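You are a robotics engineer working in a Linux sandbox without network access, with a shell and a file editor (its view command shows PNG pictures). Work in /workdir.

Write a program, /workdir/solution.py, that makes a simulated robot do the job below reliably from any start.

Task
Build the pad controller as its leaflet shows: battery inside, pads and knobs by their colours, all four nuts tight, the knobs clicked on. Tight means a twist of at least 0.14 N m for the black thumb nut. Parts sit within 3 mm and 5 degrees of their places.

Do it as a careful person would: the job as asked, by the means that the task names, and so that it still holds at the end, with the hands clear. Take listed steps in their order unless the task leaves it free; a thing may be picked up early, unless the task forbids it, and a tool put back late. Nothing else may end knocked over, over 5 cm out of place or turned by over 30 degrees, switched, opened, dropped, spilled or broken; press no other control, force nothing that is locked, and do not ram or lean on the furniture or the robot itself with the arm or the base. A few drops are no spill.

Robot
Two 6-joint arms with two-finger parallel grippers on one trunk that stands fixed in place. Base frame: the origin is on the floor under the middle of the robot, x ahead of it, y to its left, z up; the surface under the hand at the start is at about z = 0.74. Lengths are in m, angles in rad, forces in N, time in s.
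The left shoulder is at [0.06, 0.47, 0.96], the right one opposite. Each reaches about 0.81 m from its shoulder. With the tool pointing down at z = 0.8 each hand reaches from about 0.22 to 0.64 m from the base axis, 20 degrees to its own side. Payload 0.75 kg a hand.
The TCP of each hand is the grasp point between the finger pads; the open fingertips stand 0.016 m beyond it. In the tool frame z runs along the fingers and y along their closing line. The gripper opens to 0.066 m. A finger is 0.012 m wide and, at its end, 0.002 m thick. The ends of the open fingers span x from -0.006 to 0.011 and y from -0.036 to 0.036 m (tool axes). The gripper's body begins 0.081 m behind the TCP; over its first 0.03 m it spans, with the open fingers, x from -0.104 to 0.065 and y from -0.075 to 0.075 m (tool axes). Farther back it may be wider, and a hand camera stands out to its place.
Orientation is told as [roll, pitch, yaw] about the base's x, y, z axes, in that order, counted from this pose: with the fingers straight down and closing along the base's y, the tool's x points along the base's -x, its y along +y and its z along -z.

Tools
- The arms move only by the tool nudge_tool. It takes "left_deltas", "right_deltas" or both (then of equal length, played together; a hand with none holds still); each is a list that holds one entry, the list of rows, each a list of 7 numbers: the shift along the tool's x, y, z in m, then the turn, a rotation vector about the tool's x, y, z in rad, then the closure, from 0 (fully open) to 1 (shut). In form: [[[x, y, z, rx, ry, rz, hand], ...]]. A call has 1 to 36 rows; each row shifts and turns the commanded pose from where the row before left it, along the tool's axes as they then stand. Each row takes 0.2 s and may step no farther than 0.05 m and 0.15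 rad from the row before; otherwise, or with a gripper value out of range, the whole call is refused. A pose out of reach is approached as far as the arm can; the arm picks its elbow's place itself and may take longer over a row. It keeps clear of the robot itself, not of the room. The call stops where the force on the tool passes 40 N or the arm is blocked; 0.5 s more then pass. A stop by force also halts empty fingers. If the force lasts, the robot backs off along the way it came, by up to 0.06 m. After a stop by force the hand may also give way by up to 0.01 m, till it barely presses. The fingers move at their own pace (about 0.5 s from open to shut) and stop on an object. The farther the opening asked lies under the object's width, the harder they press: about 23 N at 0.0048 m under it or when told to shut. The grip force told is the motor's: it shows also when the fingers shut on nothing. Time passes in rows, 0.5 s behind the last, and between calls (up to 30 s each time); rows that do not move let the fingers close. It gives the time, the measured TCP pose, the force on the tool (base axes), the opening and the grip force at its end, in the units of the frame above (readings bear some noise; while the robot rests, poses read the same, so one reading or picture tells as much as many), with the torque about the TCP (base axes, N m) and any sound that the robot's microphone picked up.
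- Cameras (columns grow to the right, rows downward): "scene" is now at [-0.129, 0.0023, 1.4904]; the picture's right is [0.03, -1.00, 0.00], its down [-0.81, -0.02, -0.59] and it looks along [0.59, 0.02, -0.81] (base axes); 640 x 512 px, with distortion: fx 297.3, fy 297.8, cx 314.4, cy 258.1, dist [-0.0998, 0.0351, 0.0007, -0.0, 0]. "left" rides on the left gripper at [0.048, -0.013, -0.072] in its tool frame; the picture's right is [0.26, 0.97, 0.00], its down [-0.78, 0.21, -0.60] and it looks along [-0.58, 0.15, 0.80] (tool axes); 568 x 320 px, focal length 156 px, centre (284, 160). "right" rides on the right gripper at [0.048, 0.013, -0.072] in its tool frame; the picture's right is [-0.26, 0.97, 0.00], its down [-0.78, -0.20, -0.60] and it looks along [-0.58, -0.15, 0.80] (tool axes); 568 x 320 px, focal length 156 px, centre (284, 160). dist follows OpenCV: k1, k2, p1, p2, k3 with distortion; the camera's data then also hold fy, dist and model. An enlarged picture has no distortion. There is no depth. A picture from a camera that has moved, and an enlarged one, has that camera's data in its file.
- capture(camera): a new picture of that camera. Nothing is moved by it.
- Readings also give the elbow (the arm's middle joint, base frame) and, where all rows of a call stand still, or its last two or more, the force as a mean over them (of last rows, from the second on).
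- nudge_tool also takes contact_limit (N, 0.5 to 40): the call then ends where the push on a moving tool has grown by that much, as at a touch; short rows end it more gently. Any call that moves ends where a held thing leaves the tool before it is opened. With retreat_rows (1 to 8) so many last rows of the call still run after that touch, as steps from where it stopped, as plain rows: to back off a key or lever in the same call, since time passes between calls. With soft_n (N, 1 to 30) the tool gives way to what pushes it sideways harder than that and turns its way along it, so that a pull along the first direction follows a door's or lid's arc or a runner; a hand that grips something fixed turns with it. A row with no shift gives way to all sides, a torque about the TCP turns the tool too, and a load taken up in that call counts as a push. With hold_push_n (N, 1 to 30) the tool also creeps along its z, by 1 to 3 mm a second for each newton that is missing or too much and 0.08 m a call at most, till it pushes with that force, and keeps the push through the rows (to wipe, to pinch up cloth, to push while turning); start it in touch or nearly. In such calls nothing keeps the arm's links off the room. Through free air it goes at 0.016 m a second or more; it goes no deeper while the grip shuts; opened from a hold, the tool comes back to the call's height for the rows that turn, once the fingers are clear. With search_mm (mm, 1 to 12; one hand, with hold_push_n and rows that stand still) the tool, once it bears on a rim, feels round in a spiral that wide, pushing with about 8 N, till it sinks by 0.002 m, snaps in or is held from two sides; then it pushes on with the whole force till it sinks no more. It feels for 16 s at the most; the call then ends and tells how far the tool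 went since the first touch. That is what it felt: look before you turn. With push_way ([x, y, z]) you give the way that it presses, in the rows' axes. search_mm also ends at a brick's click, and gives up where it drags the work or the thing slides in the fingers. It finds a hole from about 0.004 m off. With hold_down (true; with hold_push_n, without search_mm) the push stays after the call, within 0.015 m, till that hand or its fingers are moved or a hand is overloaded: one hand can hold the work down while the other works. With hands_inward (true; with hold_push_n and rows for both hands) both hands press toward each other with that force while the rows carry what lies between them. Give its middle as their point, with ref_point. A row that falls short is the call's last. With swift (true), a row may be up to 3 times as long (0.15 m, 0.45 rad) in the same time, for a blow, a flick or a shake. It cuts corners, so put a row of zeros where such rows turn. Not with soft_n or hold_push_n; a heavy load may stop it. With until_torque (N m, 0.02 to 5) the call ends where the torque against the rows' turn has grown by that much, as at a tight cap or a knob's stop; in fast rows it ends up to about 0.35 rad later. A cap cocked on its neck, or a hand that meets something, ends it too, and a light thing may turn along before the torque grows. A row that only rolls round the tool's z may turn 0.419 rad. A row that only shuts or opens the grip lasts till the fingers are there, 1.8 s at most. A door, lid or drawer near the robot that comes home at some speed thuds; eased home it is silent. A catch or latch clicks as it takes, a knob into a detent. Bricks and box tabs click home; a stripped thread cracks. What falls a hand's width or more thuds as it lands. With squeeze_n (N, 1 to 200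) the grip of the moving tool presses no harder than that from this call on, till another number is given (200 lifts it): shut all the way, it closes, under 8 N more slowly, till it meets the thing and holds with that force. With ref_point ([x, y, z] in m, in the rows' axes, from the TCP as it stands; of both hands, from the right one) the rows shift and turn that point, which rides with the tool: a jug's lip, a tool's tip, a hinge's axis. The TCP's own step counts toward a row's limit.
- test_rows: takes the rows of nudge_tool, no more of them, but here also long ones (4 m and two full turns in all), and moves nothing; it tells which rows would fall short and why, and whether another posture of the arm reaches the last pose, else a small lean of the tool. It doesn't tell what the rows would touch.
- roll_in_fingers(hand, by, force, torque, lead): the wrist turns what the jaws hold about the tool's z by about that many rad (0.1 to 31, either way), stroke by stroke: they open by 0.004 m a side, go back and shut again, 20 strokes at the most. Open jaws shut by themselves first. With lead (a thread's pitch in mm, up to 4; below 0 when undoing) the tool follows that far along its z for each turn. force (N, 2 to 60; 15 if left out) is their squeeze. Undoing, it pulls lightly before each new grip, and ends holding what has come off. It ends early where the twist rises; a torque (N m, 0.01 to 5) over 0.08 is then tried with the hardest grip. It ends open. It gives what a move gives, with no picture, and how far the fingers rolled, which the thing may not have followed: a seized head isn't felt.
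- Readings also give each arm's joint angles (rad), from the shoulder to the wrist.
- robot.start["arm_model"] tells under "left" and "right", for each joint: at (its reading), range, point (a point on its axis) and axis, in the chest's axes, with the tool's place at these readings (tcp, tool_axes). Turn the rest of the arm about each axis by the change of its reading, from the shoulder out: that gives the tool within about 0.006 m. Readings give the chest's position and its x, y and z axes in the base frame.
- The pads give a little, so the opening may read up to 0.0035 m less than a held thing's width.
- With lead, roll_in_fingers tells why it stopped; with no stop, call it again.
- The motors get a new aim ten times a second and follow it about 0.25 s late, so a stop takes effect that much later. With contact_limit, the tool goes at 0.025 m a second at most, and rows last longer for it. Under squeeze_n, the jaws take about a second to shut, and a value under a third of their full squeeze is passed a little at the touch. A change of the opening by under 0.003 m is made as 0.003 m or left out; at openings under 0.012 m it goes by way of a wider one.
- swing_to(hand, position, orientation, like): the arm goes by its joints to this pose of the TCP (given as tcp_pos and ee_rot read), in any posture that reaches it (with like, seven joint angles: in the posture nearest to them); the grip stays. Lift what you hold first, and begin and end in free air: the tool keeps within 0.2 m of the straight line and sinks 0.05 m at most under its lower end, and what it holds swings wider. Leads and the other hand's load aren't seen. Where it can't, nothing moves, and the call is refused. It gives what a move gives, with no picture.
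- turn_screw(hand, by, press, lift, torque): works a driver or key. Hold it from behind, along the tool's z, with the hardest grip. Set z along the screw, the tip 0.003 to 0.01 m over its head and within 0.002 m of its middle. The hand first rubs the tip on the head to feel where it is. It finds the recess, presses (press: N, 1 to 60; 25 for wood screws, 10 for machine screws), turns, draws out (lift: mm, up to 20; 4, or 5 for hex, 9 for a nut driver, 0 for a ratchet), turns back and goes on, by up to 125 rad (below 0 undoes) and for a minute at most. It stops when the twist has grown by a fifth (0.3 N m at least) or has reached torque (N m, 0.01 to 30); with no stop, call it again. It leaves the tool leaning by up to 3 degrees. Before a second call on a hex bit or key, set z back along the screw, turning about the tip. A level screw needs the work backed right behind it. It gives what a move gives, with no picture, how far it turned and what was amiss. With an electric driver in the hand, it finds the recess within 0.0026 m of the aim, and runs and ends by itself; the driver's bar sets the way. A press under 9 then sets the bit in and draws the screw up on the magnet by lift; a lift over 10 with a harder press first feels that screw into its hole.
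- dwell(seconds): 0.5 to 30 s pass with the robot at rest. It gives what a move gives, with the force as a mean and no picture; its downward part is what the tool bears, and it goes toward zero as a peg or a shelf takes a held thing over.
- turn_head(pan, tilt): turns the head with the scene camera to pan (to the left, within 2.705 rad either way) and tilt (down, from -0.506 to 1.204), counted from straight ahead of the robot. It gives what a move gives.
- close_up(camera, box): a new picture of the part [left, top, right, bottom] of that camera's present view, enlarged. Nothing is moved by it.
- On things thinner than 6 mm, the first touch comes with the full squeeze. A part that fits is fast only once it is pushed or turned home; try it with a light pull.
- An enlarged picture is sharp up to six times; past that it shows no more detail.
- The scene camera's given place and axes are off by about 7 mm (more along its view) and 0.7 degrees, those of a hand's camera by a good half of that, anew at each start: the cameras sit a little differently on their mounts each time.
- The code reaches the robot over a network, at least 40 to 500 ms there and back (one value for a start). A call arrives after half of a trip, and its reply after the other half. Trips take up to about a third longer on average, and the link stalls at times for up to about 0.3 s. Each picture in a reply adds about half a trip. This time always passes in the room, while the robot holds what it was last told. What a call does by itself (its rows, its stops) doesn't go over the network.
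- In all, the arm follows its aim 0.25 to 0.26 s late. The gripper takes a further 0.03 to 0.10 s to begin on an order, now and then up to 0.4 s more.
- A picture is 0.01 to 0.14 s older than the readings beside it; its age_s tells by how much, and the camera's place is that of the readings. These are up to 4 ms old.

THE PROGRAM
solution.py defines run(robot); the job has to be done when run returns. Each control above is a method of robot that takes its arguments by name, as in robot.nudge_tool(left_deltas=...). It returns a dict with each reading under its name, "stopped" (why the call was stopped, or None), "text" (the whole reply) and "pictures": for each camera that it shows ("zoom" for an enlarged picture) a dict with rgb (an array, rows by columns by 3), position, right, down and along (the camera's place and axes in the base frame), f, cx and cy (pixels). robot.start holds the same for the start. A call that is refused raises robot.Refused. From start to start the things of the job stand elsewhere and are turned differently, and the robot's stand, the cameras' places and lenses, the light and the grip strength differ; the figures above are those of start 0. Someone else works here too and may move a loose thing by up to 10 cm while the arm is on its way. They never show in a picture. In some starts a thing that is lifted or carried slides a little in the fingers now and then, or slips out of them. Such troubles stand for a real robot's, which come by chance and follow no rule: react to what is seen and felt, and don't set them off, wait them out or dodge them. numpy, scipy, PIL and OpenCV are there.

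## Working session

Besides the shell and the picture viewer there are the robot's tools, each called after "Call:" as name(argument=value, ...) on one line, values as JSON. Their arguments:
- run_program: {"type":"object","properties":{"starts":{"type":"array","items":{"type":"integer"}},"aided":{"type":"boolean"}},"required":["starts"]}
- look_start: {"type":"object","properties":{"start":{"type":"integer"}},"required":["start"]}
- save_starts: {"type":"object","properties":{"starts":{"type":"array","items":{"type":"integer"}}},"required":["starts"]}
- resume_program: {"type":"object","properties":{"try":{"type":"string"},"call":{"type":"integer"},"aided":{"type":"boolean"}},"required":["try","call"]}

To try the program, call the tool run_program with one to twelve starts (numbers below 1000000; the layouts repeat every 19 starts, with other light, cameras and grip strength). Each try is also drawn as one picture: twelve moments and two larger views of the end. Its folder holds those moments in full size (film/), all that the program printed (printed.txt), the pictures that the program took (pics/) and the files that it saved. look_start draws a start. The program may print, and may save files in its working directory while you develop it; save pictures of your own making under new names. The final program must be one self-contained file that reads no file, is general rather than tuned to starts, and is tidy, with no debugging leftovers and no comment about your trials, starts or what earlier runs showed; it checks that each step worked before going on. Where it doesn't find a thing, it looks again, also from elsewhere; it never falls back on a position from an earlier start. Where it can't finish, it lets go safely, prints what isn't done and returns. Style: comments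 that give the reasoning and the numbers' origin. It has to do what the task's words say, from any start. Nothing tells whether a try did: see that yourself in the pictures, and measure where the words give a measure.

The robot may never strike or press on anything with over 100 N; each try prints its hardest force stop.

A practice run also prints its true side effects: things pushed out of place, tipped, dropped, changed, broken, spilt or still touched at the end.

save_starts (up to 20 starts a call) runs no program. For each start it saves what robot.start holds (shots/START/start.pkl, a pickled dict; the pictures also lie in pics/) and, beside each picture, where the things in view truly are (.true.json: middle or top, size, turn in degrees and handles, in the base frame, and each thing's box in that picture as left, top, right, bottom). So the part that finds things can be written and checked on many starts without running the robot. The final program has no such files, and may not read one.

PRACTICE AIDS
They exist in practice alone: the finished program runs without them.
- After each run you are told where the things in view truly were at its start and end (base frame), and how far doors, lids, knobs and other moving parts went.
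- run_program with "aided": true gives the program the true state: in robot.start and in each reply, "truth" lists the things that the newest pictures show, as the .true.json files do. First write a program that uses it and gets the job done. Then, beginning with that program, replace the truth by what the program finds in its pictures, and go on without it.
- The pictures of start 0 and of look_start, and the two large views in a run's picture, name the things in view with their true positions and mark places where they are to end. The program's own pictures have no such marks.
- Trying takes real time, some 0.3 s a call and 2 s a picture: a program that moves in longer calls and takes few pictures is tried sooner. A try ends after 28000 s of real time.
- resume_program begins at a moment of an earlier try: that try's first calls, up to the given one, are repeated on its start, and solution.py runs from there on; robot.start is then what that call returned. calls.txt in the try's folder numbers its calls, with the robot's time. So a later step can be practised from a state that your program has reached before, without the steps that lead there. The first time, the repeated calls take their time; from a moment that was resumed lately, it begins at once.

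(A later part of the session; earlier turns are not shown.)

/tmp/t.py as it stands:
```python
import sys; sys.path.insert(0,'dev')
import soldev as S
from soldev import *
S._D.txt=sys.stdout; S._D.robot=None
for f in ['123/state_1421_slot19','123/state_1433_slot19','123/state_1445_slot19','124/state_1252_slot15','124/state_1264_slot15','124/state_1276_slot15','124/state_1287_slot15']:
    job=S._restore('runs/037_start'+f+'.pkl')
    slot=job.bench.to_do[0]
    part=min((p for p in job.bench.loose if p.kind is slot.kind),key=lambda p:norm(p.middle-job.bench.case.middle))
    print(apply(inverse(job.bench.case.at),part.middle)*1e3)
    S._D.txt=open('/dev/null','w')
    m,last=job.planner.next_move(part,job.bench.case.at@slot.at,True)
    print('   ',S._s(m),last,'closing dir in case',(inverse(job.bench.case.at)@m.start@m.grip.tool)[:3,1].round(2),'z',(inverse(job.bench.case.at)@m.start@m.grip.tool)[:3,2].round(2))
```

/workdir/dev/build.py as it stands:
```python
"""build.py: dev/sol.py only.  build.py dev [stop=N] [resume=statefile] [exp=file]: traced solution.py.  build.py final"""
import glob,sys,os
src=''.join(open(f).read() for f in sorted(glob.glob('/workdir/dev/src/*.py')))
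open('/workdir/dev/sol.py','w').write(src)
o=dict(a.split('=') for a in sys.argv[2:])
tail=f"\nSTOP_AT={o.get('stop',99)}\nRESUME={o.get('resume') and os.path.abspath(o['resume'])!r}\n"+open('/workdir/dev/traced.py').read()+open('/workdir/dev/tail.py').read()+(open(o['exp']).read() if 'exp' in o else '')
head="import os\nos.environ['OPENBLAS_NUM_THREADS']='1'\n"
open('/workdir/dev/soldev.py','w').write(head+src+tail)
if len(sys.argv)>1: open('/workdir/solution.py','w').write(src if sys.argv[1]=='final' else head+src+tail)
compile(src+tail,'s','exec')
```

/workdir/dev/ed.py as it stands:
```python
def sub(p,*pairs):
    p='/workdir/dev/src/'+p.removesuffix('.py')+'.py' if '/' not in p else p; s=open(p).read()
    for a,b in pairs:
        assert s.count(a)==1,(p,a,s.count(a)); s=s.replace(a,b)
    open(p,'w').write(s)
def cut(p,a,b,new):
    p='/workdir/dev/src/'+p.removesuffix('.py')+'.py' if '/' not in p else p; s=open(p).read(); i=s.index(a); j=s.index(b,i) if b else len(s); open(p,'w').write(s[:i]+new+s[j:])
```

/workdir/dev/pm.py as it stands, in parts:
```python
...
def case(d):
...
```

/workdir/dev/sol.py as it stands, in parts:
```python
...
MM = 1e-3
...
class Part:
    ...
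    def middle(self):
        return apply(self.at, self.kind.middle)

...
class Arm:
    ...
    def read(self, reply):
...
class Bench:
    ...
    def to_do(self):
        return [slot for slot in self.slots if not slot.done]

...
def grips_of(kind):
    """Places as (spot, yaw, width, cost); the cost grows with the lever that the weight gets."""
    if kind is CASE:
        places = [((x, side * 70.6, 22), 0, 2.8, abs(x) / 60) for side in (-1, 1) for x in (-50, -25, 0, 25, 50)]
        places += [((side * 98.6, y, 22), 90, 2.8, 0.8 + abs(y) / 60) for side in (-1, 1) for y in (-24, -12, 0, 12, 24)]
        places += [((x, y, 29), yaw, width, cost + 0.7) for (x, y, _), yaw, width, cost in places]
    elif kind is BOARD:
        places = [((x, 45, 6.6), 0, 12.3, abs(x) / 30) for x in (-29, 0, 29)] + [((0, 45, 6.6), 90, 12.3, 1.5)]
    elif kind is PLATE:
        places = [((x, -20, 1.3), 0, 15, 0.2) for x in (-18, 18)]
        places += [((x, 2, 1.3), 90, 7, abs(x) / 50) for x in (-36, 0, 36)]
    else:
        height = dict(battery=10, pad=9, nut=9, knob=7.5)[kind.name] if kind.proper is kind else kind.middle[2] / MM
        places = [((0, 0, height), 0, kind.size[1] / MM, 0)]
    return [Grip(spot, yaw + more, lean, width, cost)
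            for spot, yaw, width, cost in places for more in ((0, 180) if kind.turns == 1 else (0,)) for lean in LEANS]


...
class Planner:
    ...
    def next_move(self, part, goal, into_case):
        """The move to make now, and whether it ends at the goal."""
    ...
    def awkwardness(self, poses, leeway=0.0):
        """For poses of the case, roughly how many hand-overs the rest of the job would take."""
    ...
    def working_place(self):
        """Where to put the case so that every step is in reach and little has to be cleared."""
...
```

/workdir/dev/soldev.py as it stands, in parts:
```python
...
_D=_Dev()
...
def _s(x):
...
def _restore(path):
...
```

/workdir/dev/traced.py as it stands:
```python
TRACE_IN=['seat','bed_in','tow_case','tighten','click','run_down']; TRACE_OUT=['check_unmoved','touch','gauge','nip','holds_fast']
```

Call:
resume_program(try="037_start123", call=1421, aided=true)

```text
start 123: the program ran to its end; ended at 1976 s after 88 calls; force stops 2, the hardest at 46 N; side effects: none; picture: runs/038_start123/film.png
truly, at the start (base frame, m): pad controller case middle [0.597, 0.053, 0.765], turned 77.0 degrees; block battery middle [0.396, 0.095, 0.748], turned 79.0 degrees; green circuit board middle [0.511, 0.376, 0.768], turned 84.0 degrees; red drum pad middle [0.381, 0.167, 0.747], turned -96.0 degrees; yellow drum pad middle [0.332, 0.115, 0.747], turned -110.0 degrees; green drum pad middle [0.333, 0.372, 0.747], turned 89.0 degrees; blue drum pad middle [0.438, 0.297, 0.747], turned -68.0 degrees; blue drum pad middle [0.418, 0.231, 0.747], turned -69.0 degrees; red drum pad middle [0.355, 0.259, 0.747], turned -108.0 degrees; green drum pad middle [0.508, 0.233, 0.747], turned -113.0 degrees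; white face plate middle [0.621, -0.221, 0.759], turned -72.0 degrees; black thumb nut middle [0.463, -0.02, 0.747], turned 145.0 degrees; black thumb nut middle [0.441, 0.037, 0.747], turned 64.0 degrees; black thumb nut middle [0.39, -0.044, 0.747], turned 108.0 degrees; black thumb nut middle [0.467, -0.188, 0.747], turned -4.0 degrees; small orange knob middle [0.441, 0.126, 0.748], turned -47.0 degrees
truly, at the end (base frame, m): pad controller case middle [0.435, 0.002, 0.765], turned 112.0 degrees; block battery middle [0.435, 0.004, 0.756], turned 112.0 degrees; green circuit board middle [0.435, 0.002, 0.779], turned 112.0 degrees; red drum pad middle [0.453, -0.049, 0.777], turned 112.0 degrees; yellow drum pad middle [0.44, -0.015, 0.777], turned -68.0 degrees; green drum pad middle [0.454, 0.068, 0.777], turned -158.0 degrees; blue drum pad middle [0.413, 0.052, 0.777], turned -68.0 degrees; blue drum pad middle [0.494, -0.033, 0.777], turned 22.0 degrees; red drum pad middle [0.481, 0.001, 0.777], turned 112.0 degrees; yellow drum pad middle [0.468, 0.035, 0.777], turned -68.0 degrees; green drum pad middle [0.427, 0.019, 0.777], turned -68.0 degrees; white face plate middle [0.435, 0.003, 0.778], turned 112.0 degrees; black thumb nut middle [0.52, -0.056, 0.786], turned 163.0 degrees; black thumb nut middle [0.412, -0.099, 0.786], turned -66.0 degrees; black thumb nut middle [0.349, 0.061, 0.786], turned 164.0 degrees; black thumb nut middle [0.457, 0.104, 0.786], turned -1.0 degrees
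Trouble: the left arm stopped in row 3 (left hand): the force on the tool passed its limit at 46 N (the readings are from after the stop).
Trouble: the left arm stopped in row 3 (left hand): the force on the tool passed its limit at 40 N (the readings are from after the stop).
calls 1509 pics 30 real 166 cpu 7
```

```bash
cd /workdir; grep -v "fit#" runs/038_start123/trace.txt | head -42 | cut -c1-190
```

```text
1421      0 STEP 19 slot orange knob [58. 45.]
1421      0 by_way_of orange knob(446.5 132.3 -0.0 y0.0 t0.0) (374.5 49.2 40.4 y113.1 t0.2) True = move left c25.3 lean20 at[-1.4  0.   5.2] gy0 ->(380.0 160.0 0.0 y60.0 t0.0)   
1421      0 next_move orange knob(446.5 132.3 -0.0 y0.0 t0.0) (374.5 49.2 40.4 y113.1 t0.2) True = move left c25.3 lean20 at[-1.4  0.   5.2] gy0 ->(380.0 160.0 0.0 y60.0 t0.0) False   
1421      0 > pick orange knob(446.5 132.3 -0.0 y0.0 t0.0) move left c25.3 lean20 at[-1.4  0.   5.2] gy0 ->(380.0 160.0 0.0 y60.0 t0.0)
1423   1853   sight left orange knob(446.5 132.3 -0.0 y120.0 t0.0) = None (446.5 132.8 0.1 y120.0 t0.0) true-est [-5.5 -6.8 -0.6] y-47.0 t0  
1424   1855   !! nudge_tool stopped in row 3 (left hand): the force on the tool passed its limit at 46 N (the readings are from after the stop); the commanded pose is now the measured one {}
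1424   1855   TROUBLE settle the left arm stopped in row 3 (left hand): the force on the tool passed its limit at 46 N (the readings are from after the stop)
1424   1855 > let_go 
1426   1858   fingers_to 66.00 = None gap 65.9 tool(446.1 137.6 101.1 y120.1 t21.6)  
1426   1858   > look_round 
1427   1865     > survey 
1432   1865     survey  = None case(437.6 12.0 1.6 y112.9 t0.0); orange knob(446.5 132.3 -0.0 y0.0 t0.0) [5 calls] [1.0 cpu]
1432   1865 STEP 19 slot orange knob [58. 45.]
1432   1865 by_way_of orange knob(446.5 132.3 -0.0 y0.0 t0.0) (373.6 47.9 41.1 y112.9 t0.0) True = move left c23.2 lean20 at[-1.4  0.   5.2] gy0 ->(380.0 160.0 0.0 y60.0 t0.0)   
1432   1865 next_move orange knob(446.5 132.3 -0.0 y0.0 t0.0) (373.6 47.9 41.1 y112.9 t0.0) True = move left c23.2 lean20 at[-1.4  0.   5.2] gy0 ->(380.0 160.0 0.0 y60.0 t0.0) False   
1432   1865 > pick orange knob(446.5 132.3 -0.0 y0.0 t0.0) move left c23.2 lean20 at[-1.4  0.   5.2] gy0 ->(380.0 160.0 0.0 y60.0 t0.0)
1434   1875   sight left orange knob(446.5 132.3 -0.0 y120.0 t0.0) = None (446.8 132.5 0.2 y120.0 t0.0) true-est [-5.8 -6.5 -0.7] y-47.0 t0  
1435   1877   !! nudge_tool stopped in row 3 (left hand): the force on the tool passed its limit at 40 N (the readings are from after the stop); the commanded pose is now the measured one {}
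1435   1877   TROUBLE settle the left arm stopped in row 3 (left hand): the force on the tool passed its limit at 40 N (the readings are from after the stop)
1435   1877 > let_go 
1437   1880   fingers_to 66.00 = None gap 65.8 tool(446.3 137.0 99.0 y119.1 t21.5)  
1437   1880   > look_round 
1438   1886     > survey 
1443   1886     survey  = None case(439.2 9.5 1.6 y111.8 t0.0); orange knob(446.5 132.4 -0.0 y-0.0 t0.1) [5 calls] 
1443   1886 STEP 19 slot orange knob [58. 45.]
1443   1886 by_way_of orange knob(446.5 132.4 -0.0 y-0.0 t0.1) (375.9 46.6 41.0 y111.8 t0.0) True = move left c1.6 lean20 at[-1.4  0.   5.2] gy0 ->(380.0 160.0 0.0 y60.0 t0.0)   
1443   1886 next_move orange knob(446.5 132.4 -0.0 y-0.0 t0.1) (375.9 46.6 41.0 y111.8 t0.0) True = move left c1.6 lean20 at[-1.4  0.   5.2] gy0 ->(380.0 160.0 0.0 y60.0 t0.0) False   
1443   1886 > pick orange knob(446.5 132.4 -0.0 y-0.0 t0.1) move left c1.6 lean20 at[-1.4  0.   5.2] gy0 ->(380.0 160.0 0.0 y60.0 t0.0)
1445   1896   sight left orange knob(446.5 132.4 -0.0 y120.0 t0.1) = None (446.5 132.9 -0.2 y120.0 t0.1) true-est [-5.5 -6.9 -0.3] y-47.0 t0  
1446   1898   settle (442.6 139.7 34.7 y120.0 t19.9) 1.80 = 0.15   
1447   1899   settle (442.6 139.7 22.7 y120.0 t19.9) 1.20 = 0.76   
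1449   1901   fingers_to 0 = None gap 13.9 tool(442.6 139.1 18.6 y119.9 t20.2)  
1451   1902   sight_load left = None held tip-in-part [-0.8 -0.2  4.8] up-in-tool [20.4 -0.1] gap 13.9 true-est [-5.  -7.1  0.1] y-47.0 t1  
1451   1902 > set_down left (380.0 160.0 0.0 y60.0 t0.0)
1453   1907   sight_load left = None held tip-in-part [-0.6 -0.2  4.7] up-in-tool [20.3 -0.1] gap 13.9 true-est [-4.9 -7.2 -0.7] y-107.0 t1  
1454   1909   settle (384.5 167.4 22.4 y59.9 t20.3) 2.00 = 0.87   
1456   1911   lower left (384.5 167.4 18.4 y59.9 t20.3) = 0.02 F[-4.   2.4  3.8] tool(385.5 166.4 18.4 y60.0 t20.4) [2 calls] 
1458   1913   fingers_to 24.90 = None gap 24.9 tool(385.2 166.6 18.6 y60.0 t20.4)  
1460   1916   fingers_to 66.00 = None gap 65.9 tool(385.0 166.4 58.7 y60.1 t20.4)  
1461   1916   sight left orange knob(380.0 160.0 0.0 y60.0 t0.0) = None (380.6 159.1 -0.0 y60.0 t0.0) true-est [-4.6 -7.1 -0.5] y-107.0 t0  
1461   1916 next_move orange knob(380.6 159.1 -0.0 y60.0 t0.0) (375.9 46.6 41.0 y111.8 t0.0) True = move left c0.2 lean0 at[0.  0.  3.5] gy0 ->(375.9 46.6 41.0 y171.8 t0.0) True   
1461   1916 > pick orange knob(380.6 159.1 -0.0 y60.0 t0.0) move left c0.2 lean0 at[0.  0.  3.5] gy0 ->(375.9 46.6 41.0 y171.8 t0.0)
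```

```bash
cd /workdir && cat > /tmp/e.py <<'EOF'
import sys; sys.path.insert(0,'dev')
from ed import *
sub('75_planning',
('''        places = [((0, 0, height), 0, kind.size[1] / MM, 0)]
''','''        # Beside a wall, only the fingers' edges get as far as a part's middle.
        places = [((x, 0, height), 0, kind.size[1] / MM, 0.7 * abs(x)) for x in (0, -3.5, 3.5)]
'''))
EOF
python /tmp/e.py; python dev/build.py; time python /tmp/t.py; python dev/build.py dev resume=runs/037_start123/state_1421_slot19.pkl
```

```text
[106.2 -53.9   7.8]
    move left c22.7 lean20 at[2.1 0.  5.2] gy0 ->(380.0 160.0 0.0 y60.0 t0.0) False closing dir in case [-0.1  1.  -0. ] z [-0.3 -0.  -0.9]
[106.9 -55.5   6.7]
    move left c4.1 lean20 at[2.1 0.  5.2] gy0 ->(380.0 160.0 0.0 y60.0 t0.0) False closing dir in case [-0.1  1.  -0. ] z [-0.3 -0.  -0.9]
[107.2 -55.3   6.8]
    move left c4.1 lean20 at[2.1 0.  5.2] gy0 ->(380.0 160.0 0.0 y60.0 t0.0) False closing dir in case [-0.1  1.  -0. ] z [-0.3 -0.  -0.9]
[-109.4   57.3    7.1]
    move left c3.3 lean10 at[2.8 0.  4.4] gy0 ->(380.0 180.0 0.0 y60.0 t0.0) False closing dir in case [ 0.1 -1.   0. ] z [ 0.2  0.  -1. ]
[-109.5   57.6    6.5]
    move left c3.3 lean10 at[2.8 0.  4.4] gy0 ->(380.0 180.0 0.0 y60.0 t0.0) False closing dir in case [ 0.1 -1.  -0. ] z [ 0.2  0.  -1. ]
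[-109.6   57.3    6.9]
    move left c3.3 lean10 at[2.8 0.  4.4] gy0 ->(380.0 180.0 0.0 y60.0 t0.0) False closing dir in case [ 0.1 -1.   0. ] z [ 0.2  0.  -1. ]
[-109.7   57.3    6.8]
    move left c3.3 lean10 at[2.8 0.  4.4] gy0 ->(380.0 180.0 0.0 y60.0 t0.0) False closing dir in case [ 0.1 -1.   0. ] z [ 0.2  0.  -1. ]
real	0m4.131s
user	0m3.888s
sys	0m0.125s
```

Call:
resume_program(try="037_start123", call=1421, aided=true)

```text
start 123: the program ran to its end; ended at 1935 s after 69 calls; force stops 0; side effects: none; picture: runs/039_start123/film.png
truly, at the start (base frame, m): pad controller case middle [0.597, 0.053, 0.765], turned 77.0 degrees; block battery middle [0.396, 0.095, 0.748], turned 79.0 degrees; green circuit board middle [0.511, 0.376, 0.768], turned 84.0 degrees; red drum pad middle [0.381, 0.167, 0.747], turned -96.0 degrees; yellow drum pad middle [0.332, 0.115, 0.747], turned -110.0 degrees; green drum pad middle [0.333, 0.372, 0.747], turned 89.0 degrees; blue drum pad middle [0.438, 0.297, 0.747], turned -68.0 degrees; blue drum pad middle [0.418, 0.231, 0.747], turned -69.0 degrees; red drum pad middle [0.355, 0.259, 0.747], turned -108.0 degrees; green drum pad middle [0.508, 0.233, 0.747], turned -113.0 degrees; white face plate middle [0.621, -0.221, 0.759], turned -72.0 degrees; black thumb nut middle [0.463, -0.02, 0.747], turned 145.0 degrees; black thumb nut middle [0.441, 0.037, 0.747], turned 64.0 degrees; black thumb nut middle [0.39, -0.044, 0.747], turned 108.0 degrees; black thumb nut middle [0.467, -0.188, 0.747], turned -4.0 degrees; small orange knob middle [0.441, 0.126, 0.748], turned -47.0 degrees
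truly, at the end (base frame, m): pad controller case middle [0.433, 0.005, 0.765], turned 113.0 degrees; green circuit board middle [0.433, 0.006, 0.779], turned 113.0 degrees; red drum pad middle [0.452, -0.045, 0.777], turned 113.0 degrees; yellow drum pad middle [0.438, -0.011, 0.777], turned -67.0 degrees; green drum pad middle [0.451, 0.071, 0.777], turned -157.0 degrees; blue drum pad middle [0.41, 0.055, 0.777], turned -67.0 degrees; blue drum pad middle [0.493, -0.028, 0.777], turned 23.0 degrees; red drum pad middle [0.479, 0.006, 0.777], turned 113.0 degrees; yellow drum pad middle [0.465, 0.039, 0.777], turned -67.0 degrees; green drum pad middle [0.424, 0.022, 0.777], turned -67.0 degrees; white face plate middle [0.433, 0.006, 0.778], turned 113.0 degrees; black thumb nut middle [0.52, -0.052, 0.786], turned 164.0 degrees; black thumb nut middle [0.413, -0.097, 0.786], turned -65.0 degrees; black thumb nut middle [0.346, 0.062, 0.786], turned 165.0 degrees; black thumb nut middle [0.453, 0.107, 0.786], turned 0.0 degrees; small orange knob middle [0.369, 0.042, 0.788], turned -115.0 degrees
calls 1490 pics 18 real 117 cpu 2
```

```bash
cd /workdir && cat > /tmp/t2.py <<'EOF'
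import sys,glob,importlib.util; sys.path.insert(0,'dev')
import soldev as S
src=''.join(open(f).read() for f in sorted(glob.glob('dev/src_bak10/*.py')))
new=open('dev/soldev.py').read(); plain=open('dev/sol.py').read()
assert new.startswith(plain)
open('/tmp/solold.py','w').write(src+new[len(plain):]); sys.path.insert(0,'/tmp')
import solold as O
n=d=0
for f in sorted(glob.glob('runs/037_start*/state_*.pkl')+glob.glob('runs/030_start*/state_*.pkl')):
    out=[]
    for M in (O,S):
        M._D.txt=open('/dev/null','w'); M._D.robot=None
        job=M._restore(f)
        if not job.bench.to_do: break
        slot=job.bench.to_do[0]
        ps=[p for p in job.bench.loose if p.kind is slot.kind]
        try:
            if not M.np.isfinite(job.planner.awkwardness(job.bench.case.at[None],.007)[0]): m,last=job.planner.next_move(job.bench.case,job.planner.working_place(),False)
            elif ps: m,last=job.planner.next_move(ps[0],job.bench.case.at@slot.at,True)
            else: break
            out.append(M._s(m))
        except M.Trouble as t: out.append(str(t))
    n+=1
    if len(out)==2 and out[0]!=out[1]: d+=1; print(f[5:],slot.kind,'\n  ',out[0],'\n  ',out[1])
print(n,d)
EOF
timeout 560 python /tmp/t2.py | tail -40; python dev/build.py dev stop=12 resume=runs/037_start122/state_0771_slot2.pkl
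```

```text
Traceback (most recent call last):
  File "/tmp/t2.py", line 5, in <module>
    assert new.startswith(plain)
           ~~~~~~~~~~~~~~^^^^^^^
AssertionError
```

Call:
resume_program(try="037_start122", call=771, aided=true)

```text
start 122: the program ran to its end; ended at 1219 s after 249 calls; force stops 0; side effects: none; picture: runs/040_start122/film.png
truly, at the start (base frame, m): pad controller case middle [0.615, -0.068, 0.765], turned -75.0 degrees; block battery middle [0.465, -0.092, 0.748], turned 89.0 degrees; green circuit board middle [0.517, 0.274, 0.761], turned 176.0 degrees; red drum pad middle [0.485, 0.132, 0.747], turned 12.0 degrees; yellow drum pad middle [0.384, 0.0, 0.747], turned -91.0 degrees; green drum pad middle [0.372, 0.173, 0.747], turned -108.0 degrees; blue drum pad middle [0.421, 0.051, 0.747], turned -43.0 degrees; blue drum pad middle [0.332, 0.024, 0.747], turned 152.0 degrees; red drum pad middle [0.436, 0.13, 0.747], turned -66.0 degrees; green drum pad middle [0.486, 0.008, 0.747], turned 178.0 degrees; white face plate middle [0.624, -0.311, 0.759], turned -79.0 degrees; black thumb nut middle [0.458, -0.15, 0.747], turned 99.0 degrees; black thumb nut middle [0.408, -0.143, 0.747], turned 99.0 degrees; black thumb nut middle [0.458, -0.201, 0.747], turned -1.0 degrees; black thumb nut middle [0.485, -0.37, 0.747], turned 67.0 degrees; small orange knob middle [0.326, -0.175, 0.748], turned -92.0 degrees
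truly, at the end (base frame, m): pad controller case middle [0.366, 0.104, 0.765], turned 101.0 degrees; green circuit board middle [0.365, 0.105, 0.779], turned 101.0 degrees; red drum pad middle [0.41, 0.095, 0.777], turned 11.0 degrees; yellow drum pad middle [0.367, 0.087, 0.777], turned -170.0 degrees; green drum pad middle [0.396, 0.166, 0.777], turned -79.0 degrees; blue drum pad middle [0.353, 0.157, 0.777], turned 11.0 degrees; blue drum pad middle [0.416, 0.06, 0.777], turned -169.0 degrees; red drum pad middle [0.374, 0.052, 0.777], turned -169.0 degrees; yellow drum pad middle [0.403, 0.131, 0.777], turned -169.0 degrees; green drum pad middle [0.36, 0.122, 0.777], turned 101.0 degrees; white face plate middle [0.366, 0.105, 0.778], turned 101.0 degrees; black thumb nut middle [0.458, -0.15, 0.747], turned 99.0 degrees; black thumb nut middle [0.408, -0.143, 0.747], turned 99.0 degrees; black thumb nut middle [0.439, 0.031, 0.786], turned -123.0 degrees; black thumb nut middle [0.485, -0.37, 0.747], turned 67.0 degrees; small orange knob middle [0.326, -0.175, 0.748], turned -92.0 degrees
Trouble: the case is not where it was.
calls 1020 pics 56 real 471 cpu 12
```

```bash
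cd /workdir && python dev/build.py final && grep "STEP\|TROUBLE\|is_seated [lr]" runs/040_start122/trace.txt | cut -c1-170; cat dev/build.py
```

```text
 771      0 STEP 2 slot red pad [-54.   2.]
 773    954 TROUBLE sight the case is not where it was
 781    961 STEP 2 slot red pad [-54.   2.]
 822    999   is_seated left red pad(376.1 54.6 29.9 y-78.5 t0.2) (376.6 54.6 30.3 y-78.5 t0.1) = True (375.9 55.3 30.9 y-79.7 t0.3) true-est [-0.9 -5.3 -1.4] y-169.0 t0 
 822    999 STEP 3 slot yellow pad [-18.   2.]
 855   1035   is_seated left yellow pad(369.3 88.9 30.1 y10.9 t0.1) (369.4 89.7 28.9 y11.6 t0.3) = True (369.0 88.9 29.4 y10.8 t0.2) true-est [-0.9 -2.9  0.1] y-169.0 t0 
 861   1040 STEP 10 slot plate [0. 0.]
 863   1046 is_seated left plate(366.2 105.0 38.7 y101.1 t0.1) (366.2 105.0 36.9 y101.1 t0.0) = True (367.2 105.8 37.2 y101.1 t0.1) true-est [-1.2 -2.8 -0.2] y101.0 t0  
 869   1050 STEP 11 slot nut [-86. -58.]
 916   1108   is_seated left nut(440.9 34.8 46.0 y-49.2 t0.2) (441.0 34.0 45.7 y-49.2 t0.1) = True (440.6 34.2 46.4 y-49.2 t0.1) true-est [-0.6 -3.2 -1.9] y-111.0 t0  
1020   1219 STEP 12 slot nut [86. 58.]
"""build.py: dev/sol.py only.  build.py dev [stop=N] [resume=statefile] [exp=file]: traced solution.py.  build.py final"""
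import glob,sys,os
src=''.join(open(f).read() for f in sorted(glob.glob('/workdir/dev/src/*.py')))
open('/workdir/dev/sol.py','w').write(src)
o=dict(a.split('=') for a in sys.argv[2:])
tail=f"\nSTOP_AT={o.get('stop',99)}\nRESUME={o.get('resume') and os.path.abspath(o['resume'])!r}\n"+open('/workdir/dev/traced.py').read()+open('/workdir/dev/tail.py').read()+(open(o['exp']).read() if 'exp' in o else '')
head="import os\nos.environ['OPENBLAS_NUM_THREADS']='1'\n"
open('/workdir/dev/soldev.py','w').write(head+src+tail)
if len(sys.argv)>1: open('/workdir/solution.py','w').write(src if sys.argv[1]=='final' else head+src+tail)
compile(src+tail,'s','exec')
```

```bash
cd /workdir && awk '$1>=781 && $1<=856' runs/040_start122/trace.txt | grep -v "fit#.*inspect\|fit#.*find_large\|settle" | cut -c1-175 | head -50
```

```text
 781    961     survey  = None case(366.8 105.7 0.0 y101.3 t0.0); plate(366.7 105.7 38.6 y101.3 t0.1); nut(458.0 -198.8 0.0 y0.0 t0.1); nut(458.5 -148.3 0.0 y0.0 t0.0); nut(40
 781    961 STEP 2 slot red pad [-54.   2.]
 781    961 by_way_of red pad(367.3 54.9 28.4 y-81.8 t0.1) (375.4 52.3 29.6 y101.3 t0.0) True = move right c23.2 lean20 at[-1.4  0.   6.7] gy0 ->(400.0 -60.0 0.0 y-90.0 t0.0) 
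 781    961 next_move red pad(367.3 54.9 28.4 y-81.8 t0.1) (375.4 52.3 29.6 y101.3 t0.0) True = move left c22.4 lean-20 at[1.4 0.  6.7] gy0 ->(375.4 52.3 29.6 y-78.7 t0.0) Tru
 781    961 > pick red pad(367.3 54.9 28.4 y-81.8 t0.1) move left c22.4 lean-20 at[1.4 0.  6.7] gy0 ->(375.4 52.3 29.6 y-78.7 t0.0)
 783    968     fit#7 sight s0.90 L85 d[2.7 8.7 1.9 0.1 0.2 3.3]
 783    968   sight left red pad(367.3 54.9 28.4 y-81.8 t0.1) = None (376.2 53.4 30.2 y-78.7 t0.2) true-est [-1.3 -4.3 -0.7] y-168.0 t0  
 795    979   fingers_to 0 = None gap 24.1 tool(378.3 51.9 57.3 y-78.5 t20.5)  
 797    980     fit#8 sight_load s0.97 L85 d[ 1.3  0.2 -1.   0.7 -1.1  0.9]
 797    980   sight_load left = None held tip-in-part [ 3.2  0.1 11. ] up-in-tool [-20.5   0.4] gap 24.1 true-est [-1.1 -3.6  0.5] y-168.0 t1  
 797    980 > mount left slot red pad [-54.   2.] (-54.0 2.0 -710.4 y180.0 t0.0)
 799    982     fit#9 sight s0.72 L193 d[ 2.2 -0.8  0.3  0.   0.1  0.2]
 799    982   sight left case(366.8 105.7 0.0 y101.3 t0.0) = None (367.1 108.0 0.3 y101.5 t0.0) true-est [-1.1 -5.1 -0.9] y102.0 t0  
 800    982     fit#10 sight_load s0.96 L85 d[ 0.3 -0.2 -0.3 -0.1 -0.1  0. ]
 800    982   sight_load left = None held tip-in-part [ 3.1  0.3 11.1] up-in-tool [-20.5   0.4] gap 24.1 true-est [-1.2 -3.5 -1.4] y-169.0 t1  
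 800    982   > seat left slot red pad [-54.   2.] (376.3 53.5 57.4 y-78.8 t20.5)
 807    988     lower left (376.3 53.5 57.4 y-78.8 t20.5) = 3.85 F[-0.5  0.9  7.9] tool(378.0 51.8 61.3 y-78.4 t21.1) [4 calls] 
 811    991     lower left (376.3 53.5 57.4 y-78.8 t20.5) = 3.44 F[-0.8  1.   7.6] tool(378.1 51.7 60.9 y-78.7 t21.2) [3 calls] 
 816    995     lower left (376.3 53.5 57.4 y-78.8 t20.5) = -0.03 F[-0.8  1.2  6. ] tool(376.6 53.5 57.4 y-78.7 t20.7) [4 calls] 
 818    997   fingers_to 30.50 = None gap 30.2 tool(376.2 52.8 57.6 y-78.7 t20.9)  
 820    999   fingers_to 66.00 = None gap 65.9 tool(376.3 52.9 98.8 y-78.8 t21.0)  
 821    999     fit#11 sight s0.64 L175 d[-0.2 -0.7  0.9  0.1  0.2 -0.1]
 821    999   sight left case(367.1 108.0 0.3 y101.5 t0.0) = None (367.7 107.9 0.6 y101.5 t0.1) true-est [-1.7 -4.9 -1.2] y102.0 t0  
 822    999     fit#12 is_seated s0.93 L84 d[-1.8 -0.7  1.9 -0.3  0.2 -0.9]
 822    999   is_seated left red pad(376.1 54.6 29.9 y-78.5 t0.2) (376.6 54.6 30.3 y-78.5 t0.1) = True (375.9 55.3 30.9 y-79.7 t0.3) true-est [-0.9 -5.3 -1.4] y-169.0 t0  
 822    999 STEP 3 slot yellow pad [-18.   2.]
 822    999 by_way_of yellow pad(362.1 90.6 28.5 y-81.8 t0.1) (369.4 89.9 30.2 y101.5 t0.1) True = move left c23.3 lean-20 at[1.4 0.  6.7] gy0 ->(520.0 220.0 0.0 y30.0 t0.0)  
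 822    999 next_move yellow pad(362.1 90.6 28.5 y-81.8 t0.1) (369.4 89.9 30.2 y101.5 t0.1) True = move left c22.8 lean-20 at[1.4 0.  6.7] gy0 ->(369.4 89.9 30.2 y11.5 t0.1) T
 822    999 > pick yellow pad(362.1 90.6 28.5 y-81.8 t0.1) move left c22.8 lean-20 at[1.4 0.  6.7] gy0 ->(369.4 89.9 30.2 y11.5 t0.1)
 825   1009     fit#13 sight s1.00 L79 d[-4.8 -7.3  2.  -0.1 -1.6  2.4]
 825   1009   sight left yellow pad(362.1 90.6 28.5 y98.2 t0.1) = None (369.9 87.0 30.3 y100.6 t1.8) true-est [-2.  -1.8 -0.8] y-79.0 t0  
 832   1015   fingers_to 0 = None gap 24.1 tool(371.2 85.1 56.9 y100.8 t21.6)  
 834   1016     fit#14 sight_load s0.94 L82 d[-0.1 -0.5 -0.4 -0.8  1.1  0.6]
 834   1016   sight_load left = None held tip-in-part [ 0.4  0.4 10.6] up-in-tool [-20.   -0.3] gap 24.1 true-est [-2.3 -1.9 -0.2] y-78.0 t1  
 834   1016 > mount left slot yellow pad [-18.   2.] (-18.0 2.0 -710.4 y-90.0 t0.0)
 836   1021     fit#15 sight s0.84 L272 d[-1.1  0.4  0.6 -0.1 -0.1 -0.5]
 836   1021   sight left case(367.7 107.9 0.6 y101.5 t0.1) = None (367.4 106.6 0.5 y101.0 t0.1) true-est [-1.4 -3.6 -1.1] y102.0 t0  
 837   1021     fit#16 sight_load s0.95 L81 d[ 0.9  0.6 -0.9  0.3 -0.8  0.7]
 837   1021   sight_load left = None held tip-in-part [ 0.3  0.2 10.8] up-in-tool [-20.1  -0.4] gap 24.1 true-est [-0.8 -2.7 -0.7] y-168.0 t2  
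 837   1021   > seat left slot yellow pad [-18.   2.] (367.4 88.5 57.3 y10.8 t20.1)
 849   1031     lower left (367.4 88.5 57.3 y10.8 t20.1) = -0.02 F[-1.7  1.8  9.4] tool(367.8 89.0 57.3 y10.7 t20.0) [5 calls] 
 851   1032   fingers_to 30.50 = None gap 30.2 tool(367.3 88.8 57.1 y10.5 t19.9)  
 853   1035   fingers_to 66.00 = None gap 65.9 tool(366.3 88.9 95.7 y10.6 t19.8)  
 854   1035     fit#17 sight s0.85 L260 d[ 1.5 -0.7 -0.7 -0.1 -0.6  0.6]
 854   1035   sight left case(367.4 106.6 0.5 y101.0 t0.1) = None (367.7 107.9 -0.6 y101.6 t0.3) true-est [-1.7 -4.8 -0. ] y102.0 t0  
 855   1035     fit#18 is_seated s0.99 L85 d[-1.2 -0.8  1.3 -0.5 -0.1 -0.7]
 855   1035   is_seated left yellow pad(369.3 88.9 30.1 y10.9 t0.1) (369.4 89.7 28.9 y11.6 t0.3) = True (369.0 88.9 29.4 y10.8 t0.2) true-est [-0.9 -2.9  0.1] y-169.0 t0  
 855   1035 > look_round 
 856   1040   > survey 
```

```bash
cd /workdir && sed -i 's/^assert new.startswith(plain)/assert plain in new/; s/write(src+new\[len(plain):\])/write(new.replace(plain,src))/' /tmp/t2.py && timeout 570 python /tmp/t2.py | tail -40 | cut -c1-150
```

```text
030_start80/state_0548_slot9.pkl green pad 
   move left c5.6 lean20 at[-1.4  0.   6.7] gy0 ->(474.5 45.7 28.6 y89.5 t0.1) 
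   move left c3.8 lean28 at[1.6 0.  7.3] gy0 ->(474.5 45.7 28.6 y89.5 t0.1)
030_start80/state_0941_slot12.pkl nut 
   move right c12.0 lean-28 at[1.9 0.  7.3] gy0 ->(380.0 120.0 0.0 y60.0 t0.0) 
   move right c6.1 lean-28 at[1.9 0.  7.3] gy0 ->(380.0 120.0 0.0 y60.0 t0.0)
037_start117/state_0635_slot10.pkl plate 
   move right c9.6 lean-10 at[-24.3  70.6  25.9] gy0 ->(385.0 -150.0 0.0 y90.0 t0.0) 
   move right c10.2 lean-10 at[-24.3  70.6  25.9] gy0 ->(385.0 -150.0 0.0 y90.0 t0.0)
037_start120/state_1397_slot17.pkl purple knob 
   move right c1.1 lean10 at[-0.7  0.   4.4] gy0 ->(420.0 -280.0 0.0 y-60.0 t0.0) 
   move right c3.0 lean0 at[3.5 0.  3.5] gy0 ->(333.6 -116.2 39.6 y178.5 t0.1)
037_start120/state_1506_slot19.pkl orange knob 
   move right c36.7 lean36 at[-2.4  0.   6.4] gy0 ->(400.0 -280.0 0.0 y-60.0 t0.0) 
   move right c22.8 lean20 at[2.1 0.  5.2] gy0 ->(400.0 -280.0 0.0 y-60.0 t0.0)
037_start121/state_0591_slot10.pkl plate 
   move left c8.9 lean10 at[-0.7 70.6 25.9] gy0 ->(380.0 -10.0 0.0 y90.0 t0.0) 
   move left c9.1 lean10 at[24.3 70.6 25.9] gy0 ->(380.0 -10.0 0.0 y90.0 t0.0)
037_start122/state_0771_slot2.pkl red pad 
   move left c20.3 lean0 at[0. 0. 5.] gy0 ->(367.3 54.9 28.4 y-81.8 t0.1) 
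   move left c23.3 lean-20 at[1.4 0.  6.7] gy0 ->(367.3 54.9 28.4 y-81.8 t0.1)
037_start123/state_1235_slot15.pkl orange knob 
   move left c38.5 lean-20 at[1.4 0.  5.2] gy0 ->(340.0 -60.0 0.0 y-60.0 t0.0) 
   move left c4.6 lean20 at[2.1 0.  5.2] gy0 ->(340.0 -60.0 0.0 y90.0 t0.0)
037_start123/state_1421_slot19.pkl orange knob 
   move left c39.6 lean0 at[0.  0.  3.5] gy0 ->(374.5 49.2 40.4 y173.1 t0.2) 
   move left c22.7 lean20 at[2.1 0.  5.2] gy0 ->(380.0 160.0 0.0 y60.0 t0.0)
037_start123/state_1433_slot19.pkl orange knob 
   move left c38.9 lean-10 at[0.7 0.  4.4] gy0 ->(380.0 160.0 0.0 y-120.0 t0.0) 
   move left c4.1 lean20 at[2.1 0.  5.2] gy0 ->(380.0 160.0 0.0 y60.0 t0.0)
037_start123/state_1445_slot19.pkl orange knob 
   move left c38.2 lean-20 at[1.4 0.  5.2] gy0 ->(380.0 160.0 0.0 y-120.0 t0.0) 
   move left c4.1 lean20 at[2.1 0.  5.2] gy0 ->(380.0 160.0 0.0 y60.0 t0.0)
037_start124/state_1069_slot14.pkl nut 
   move left c18.1 lean-10 at[  0.7 -70.6  25.9] gy0 ->(365.0 10.0 0.0 y180.0 t0.0) 
   move left c26.5 lean-10 at[  0.7 -70.6  25.9] gy0 ->(365.0 10.0 0.0 y180.0 t0.0)
037_start124/state_1081_slot14.pkl nut 
   move right c18.7 lean10 at[98.6  0.7 25.9] gy-90 ->(375.0 -30.0 0.0 y180.0 t0.0) 
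   move right c26.7 lean-10 at[98.6  0.7 25.9] gy90 ->(375.0 -30.0 0.0 y180.0 t0.0)
383 15
```

```bash
cd /workdir && sed -i 's/kind.size\[1\] \/ MM, 0.7 \* abs(x)) for x/kind.size[1] \/ MM, abs(x)) for x/' dev/src/75_planning.py && sed -n 1,32p dev/src/10_geometry.py && cat dev/src/50_finding.py && awk 'length>120{print FILENAME": "FNR": "length}' dev/src/*.py | tr '\n' ' ' | sed 's/dev.src.//g'
```

```text
import collections
import contextlib
import functools
import itertools

import cv2
import numpy as np

MM = 1e-3
DEG = np.pi / 180
UP = np.array([0.0, 0.0, 1.0])
TABLE = 0.74  # this and the shoulders' places are from the task
SHOULDERS = dict(left=np.array([0.06, 0.47, 0.96]), right=np.array([0.06, -0.47, 0.96]))


# ---------------------------------------------------------------------------------------------
# Poses. A pose is a 4 x 4 matrix; a twist is (shift, rotation vector) in the pose's own axes.
# ---------------------------------------------------------------------------------------------

def pose(rotation=None, at=(0, 0, 0)):
    result = np.eye(4)
    if rotation is not None:
        result[:3, :3] = rotation
    result[:3, 3] = at
    return result


def rot(vector):
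    return cv2.Rodrigues(np.array(vector, float))[0]


def rot_x(a):


# ---------------------------------------------------------------------------------------------
# Finding parts anywhere on the bench. Pictures are flattened into a plan seen from above; colour
# proposes places there, and the edge fit has the last word.
# ---------------------------------------------------------------------------------------------

CELL = 1.5 * MM
PLAN_CORNER, PLAN_SIZE = np.array([0.15, -0.63]), np.array([498, 840])  # all that the arms can reach
PLAN_POINTS = np.moveaxis(np.indices(PLAN_SIZE, np.float32), 0, -1) * np.float32(CELL) + np.float32(PLAN_CORNER)


def cells(points):
    index = np.rint((np.asarray(points)[..., :2] - PLAN_CORNER) / CELL).astype(int)
    index = np.clip(index, 0, PLAN_SIZE - 1)
    return index[..., 0], index[..., 1]


def paint(plan, points, value):
    """Fill the points' convex hull."""
    corners = np.rint(16 * (points[:, :2] - PLAN_CORNER) / CELL)[:, ::-1].astype(np.int32)
    cv2.fillConvexPoly(plan, cv2.convexHull(corners), float(value), shift=4)
    return plan


def relief(parts, floor):
    heights = np.zeros(PLAN_SIZE, np.float32) + np.float32(floor)
    solids = [apply(part.at, corners) for part in parts for corners in part.shape.solids]
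    for corners in sorted(solids, key=lambda corners: corners[:, 2].max()):
        paint(heights, corners, corners[:, 2].max())
    return heights


def within_reach(points):
    """Beyond the arms' reach stand the leaflets, whose pictures of parts would pass for parts."""
    return np.min([norm(points[..., :2] - at[:2]) for at in SHOULDERS.values()], 0) < 0.76


def disc(radius):
    reach = int(radius / CELL)
    return np.uint8(np.hypot(*np.mgrid[-reach:reach + 1, -reach:reach + 1]) <= radius / CELL)


def ramp(value, zero, one):
    return np.clip((value - zero) / (one - zero), 0, 1)


def hue_match(tones, colour, width):
    """0 to 1: how far tones have a colour's hue, to within `width` degrees; glare may pale it."""
    tint = tone(COLOURS[colour])[1:]
    strength = norm(tones[..., 1:]) + 1e-6
    cosine = tones[..., 1:] @ unit(tint) / strength
    return np.float32(ramp(cosine, np.cos(1.5 * width * DEG), np.cos(0.7 * width * DEG))
                      * ramp(strength / norm(tint), 0.2, 0.45))


class Part:
    def __init__(self, kind, at, support=1.0):
        self.kind, self.shape, self.at, self.support = kind, kind.shape, at, support
        self.origin = at  # where it last lay outside the case
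        self.lost = False

    @property
    def middle(self):
        return apply(self.at, self.kind.middle)

    @property
    def corners(self):
        return apply(self.at, self.kind.corners)


class Plan:
    """Views from one camera pose, flattened onto the bench."""

    def __init__(self, views):
        self.views, self.eye = views, views[0].at[:3, 3]
        rgb = np.zeros((*PLAN_SIZE, 3), np.float32)
        self.seen = np.zeros(PLAN_SIZE, bool)
        for view in views:
            pixels = view.project(np.insert(PLAN_POINTS, 2, TABLE, -1))
            inside, flat = view.contains(pixels, 1), view.sample(pixels)
            both = inside & self.seen
            gain = rgb[both].mean() / flat[both].mean() if both.sum() > 100 else 1
            rgb[inside] = gain * flat[inside]
            self.seen |= inside
        rgb[~self.seen] = np.median(rgb[self.seen][::50], 0)
        self.tones = tone(cv2.GaussianBlur(rgb, (0, 0), 0.7))
        # The bench is the commonest grey in the middle; its tint is the camera's colour cast.
        middle = (np.abs(PLAN_POINTS - [0.5, 0]) < [0.16, 0.4]).all(-1)
        self.tones -= np.median(self.tones[middle & (norm(self.tones[..., 1:]) < 0.3)][::20], 0)
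        self.tones[..., 1:] += tone(COLOURS['grey'])[1:]
        self.neutral = ramp(norm(self.tones[..., 1:]), 0.35, 0.22)

    def lifted(self, point, z):
        """A point at the level z that lies on the same ray as the given one."""
        return self.eye + (point - self.eye) * (z - self.eye[2]) / (point[..., 2:] - self.eye[2])

    def view_of(self, point):
        return min(self.views, key=lambda view: np.abs(view.project(point) / view.size - 0.5).max())

    def blot(self, parts, margin=0.0):
        """The cells that these parts hide."""
        blot = np.zeros(PLAN_SIZE, np.uint8)
        for part in parts:
            for corners in part.kind.shape.solids if part.kind is BOARD else [part.kind.corners]:
                paint(blot, self.lifted(apply(part.at, corners), TABLE), 1)
        return cv2.dilate(blot, disc(margin)) > 0

    def large_guesses(self, kind, z):
        """Likely poses of a large part whose underside is near z, by matching a rough top view."""
        def coarse(plan):
            return cv2.resize(np.float32(plan), None, fx=1 / 3, fy=1 / 3, interpolation=cv2.INTER_AREA)

        light, marks_z, bonus = self.tones[..., 0], z, 0
        if kind is CASE:
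            # Seen at a slant its outline is nearly square; its four bright studs tell its turn.
            specks = cv2.morphologyEx(light, cv2.MORPH_TOPHAT, disc(7 * MM)) * self.neutral
            match = coarse(cv2.dilate(ramp(specks, 0.2, 0.9), disc(3 * MM)))
            bonus = cv2.blur(coarse(ramp(light, -0.1, -0.5) * self.neutral), (27, 27))
            marks_z += (WALL_TOP + STUD_TOP) / 2 * MM
        elif kind is BOARD:
            # Glare can leave only a hint of its green, but the gold frames of its switches still show.
            frames = ramp(cv2.morphologyEx(self.tones[..., 2], cv2.MORPH_TOPHAT, disc(6 * MM)), 0.1, 0.25)
            match = coarse(ramp(self.tones[..., 1], -0.05, -0.13) - cv2.dilate(frames, disc(1.5 * MM)))
        else:
            match = coarse(ramp(light, 0.25, 0.55) * self.neutral)
        scale = 3 * CELL * (self.eye[2] - marks_z) / (self.eye[2] - TABLE)
        grid = np.moveaxis(np.mgrid[-36:37, -36:37], 0, -1) * scale
        yaws, scores = np.linspace(0, np.pi if kind is CASE else 2 * np.pi, 60, endpoint=False), []
        for yaw in yaws:
            local = grid @ rot_z(yaw)[:2, :2] / MM
            if kind is CASE:
                inside, outside = (norm(local[:, :, None] - STUDS) < 6).any(-1), np.zeros(1)
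            else:
                beyond = (np.abs(local) - kind.size[:2] / 2 / MM).max(-1)
                windows = (np.abs(local[:, :, None] - SWITCHES).max(-1) < 14).any(-1)
                inside, outside = (beyond < 0) & ~windows, (np.abs(beyond - 8) < 6) | windows
            template = np.float32(inside / inside.sum() - outside / max(outside.sum(), 1))
            scores.append(cv2.filter2D(match, -1, template, borderType=cv2.BORDER_CONSTANT))
        best, turn = np.max(scores, 0) + bonus, np.argmax(scores, 0)
        for _ in range(3):
            i, j = np.unravel_index(best.argmax(), best.shape)
            best[max(i - 4, 0):i + 5, max(j - 4, 0):j + 5] = 0
            x, y, _ = self.lifted(np.append(PLAN_POINTS[3 * i + 1, 3 * j + 1], TABLE), marks_z)
            for more in (0,) if kind is CASE else (0, np.pi):
                yield upright(x, y, z, yaws[turn[i, j]] + more)

    def gold_end_first(self, case_at):
        """The empty case is nearly the same both ways round; the gold in its bay tells which it is."""
        def gold(at):
            line = np.linspace([-17, 0, FLOOR_TOP], [-17, 0, FLOOR_TOP + 17], 12) * MM
            return hue_match(self.tones[cells(self.lifted(apply(at, line), TABLE))], 'gold', 25).sum()
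        return max((case_at, case_at @ upright(0, 0, 0, np.pi)), key=gold)

    def spots(self, colour, ignored):
        """Bench points round which a patch of this colour, as big as a small part, stands out."""
        if colour == 'black':
            around = cv2.medianBlur(np.uint8(np.clip(128 + 60 * self.tones[..., 0], 0, 255)), 41)
            match = ramp(self.tones[..., 0] - (around - np.float32(128)) / 60, -0.1, -0.6) * self.neutral
        else:
            match = hue_match(self.tones, colour, 12)
        match = np.float32(match * ~ignored)
        score = cv2.GaussianBlur(match, (0, 0), 4) - 0.8 * cv2.blur(match, (45, 45))
        peaks = np.argwhere((score == cv2.dilate(score, np.ones((11, 11)))) & (score > 0.25))
        for i, j in peaks[np.argsort(-score[tuple(peaks.T)])][:24]:
            window = np.s_[max(i - 24, 0):i + 25, max(j - 24, 0):j + 25]
            labels = cv2.connectedComponents(np.uint8(cv2.blur(match[window], (3, 3)) > 0.4))[1]
            own = (labels == labels[min(i, 24), min(j, 24)]) & (labels > 0)
            spot = PLAN_POINTS[i, j]
            # On a long or evenly coloured patch the peak wanders; its centre of area doesn't.
            if colour != 'black' and 0 < own.sum() * CELL ** 2 < (46 * MM) ** 2:
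                spot = PLAN_POINTS[window][own].mean(0)
            yield np.append(spot, TABLE)

    def try_small(self, kind, spot, covers):
        view = self.view_of(spot)
        x, y, _ = self.lifted(spot, TABLE + kind.middle[2])
        yaws = {12: [0], 4: [0, 45], 1: range(0, 360, 60)}[kind.turns]
        turn = 0 if kind.round else 12
        guesses = [upright(x, y, TABLE, yaw * DEG) @ pose(at=(-5.5 * MM * (kind is BATTERY), 0, 0)) for yaw in yaws]
        if kind.colour == 'black':  # under glare only its near side looks black
            guesses.append(pose(at=8 * MM * unit((spot - self.eye) * [1, 1, 0])) @ guesses[0])
        best = max((fit(view, kind.shape, guess, spread([2.5, 2.5, 0.2], [0.2, 0.2, turn]), covers, 500, 1)
                    for guess in guesses), key=lambda found: found.support)
        return Part(kind, best.at, best.support)

    def small_parts(self, kinds, large_parts):
        ignored = self.blot(large_parts, 2 * MM) | ~self.seen | ~within_reach(PLAN_POINTS)
        covers = [(part.kind.shape, part.at, MM) for part in large_parts]
        spots = {colour: list(self.spots(colour, ignored)) for colour in {kind.colour for kind in kinds}}
        tried = [self.try_small(kind, spot, covers) for kind in set(kinds) for spot in spots[kind.colour]]
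        found = []
        for part in sorted(tried, key=lambda part: -part.support):
            if part.support > 0.72 and all(norm(part.middle - other.middle) > 13 * MM for other in found):
                found.append(part)
        return found

    def bare(self, parts):
        """The cells of the kit's own bench that are seen to be empty."""
        soft = cv2.GaussianBlur(self.tones, (0, 0), 0.8)
        edges = norm(cv2.morphologyEx(soft, cv2.MORPH_GRADIENT, np.ones((3, 3)))) > 0.17
        grey = (norm(self.tones[..., 1:] - tone(COLOURS['grey'])[1:]) < 0.15) & (self.tones[..., 0] > -0.6)
        # Opening the area stops it from leaking through a gap in an edge.
        even = cv2.morphologyEx(np.uint8(grey & self.seen & ~edges & ~self.blot(parts)), cv2.MORPH_OPEN, disc(4 * MM))
        labels = cv2.connectedComponents(even, connectivity=4)[1]
        beside = labels[self.blot(parts, 20 * MM)]
        return labels == np.bincount(beside[beside > 0], minlength=2)[1:].argmax() + 1
75_planning.py: 31: 121 75_planning.py: 111: 126 75_planning.py: 150: 122 75_planning.py: 151: 122 75_planning.py: 225: 121 75_planning.py: 245: 124 80_job.py: 46: 121 80_job.py: 126: 123 80_job.py: 197: 121 80_job.py: 545: 123 
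```

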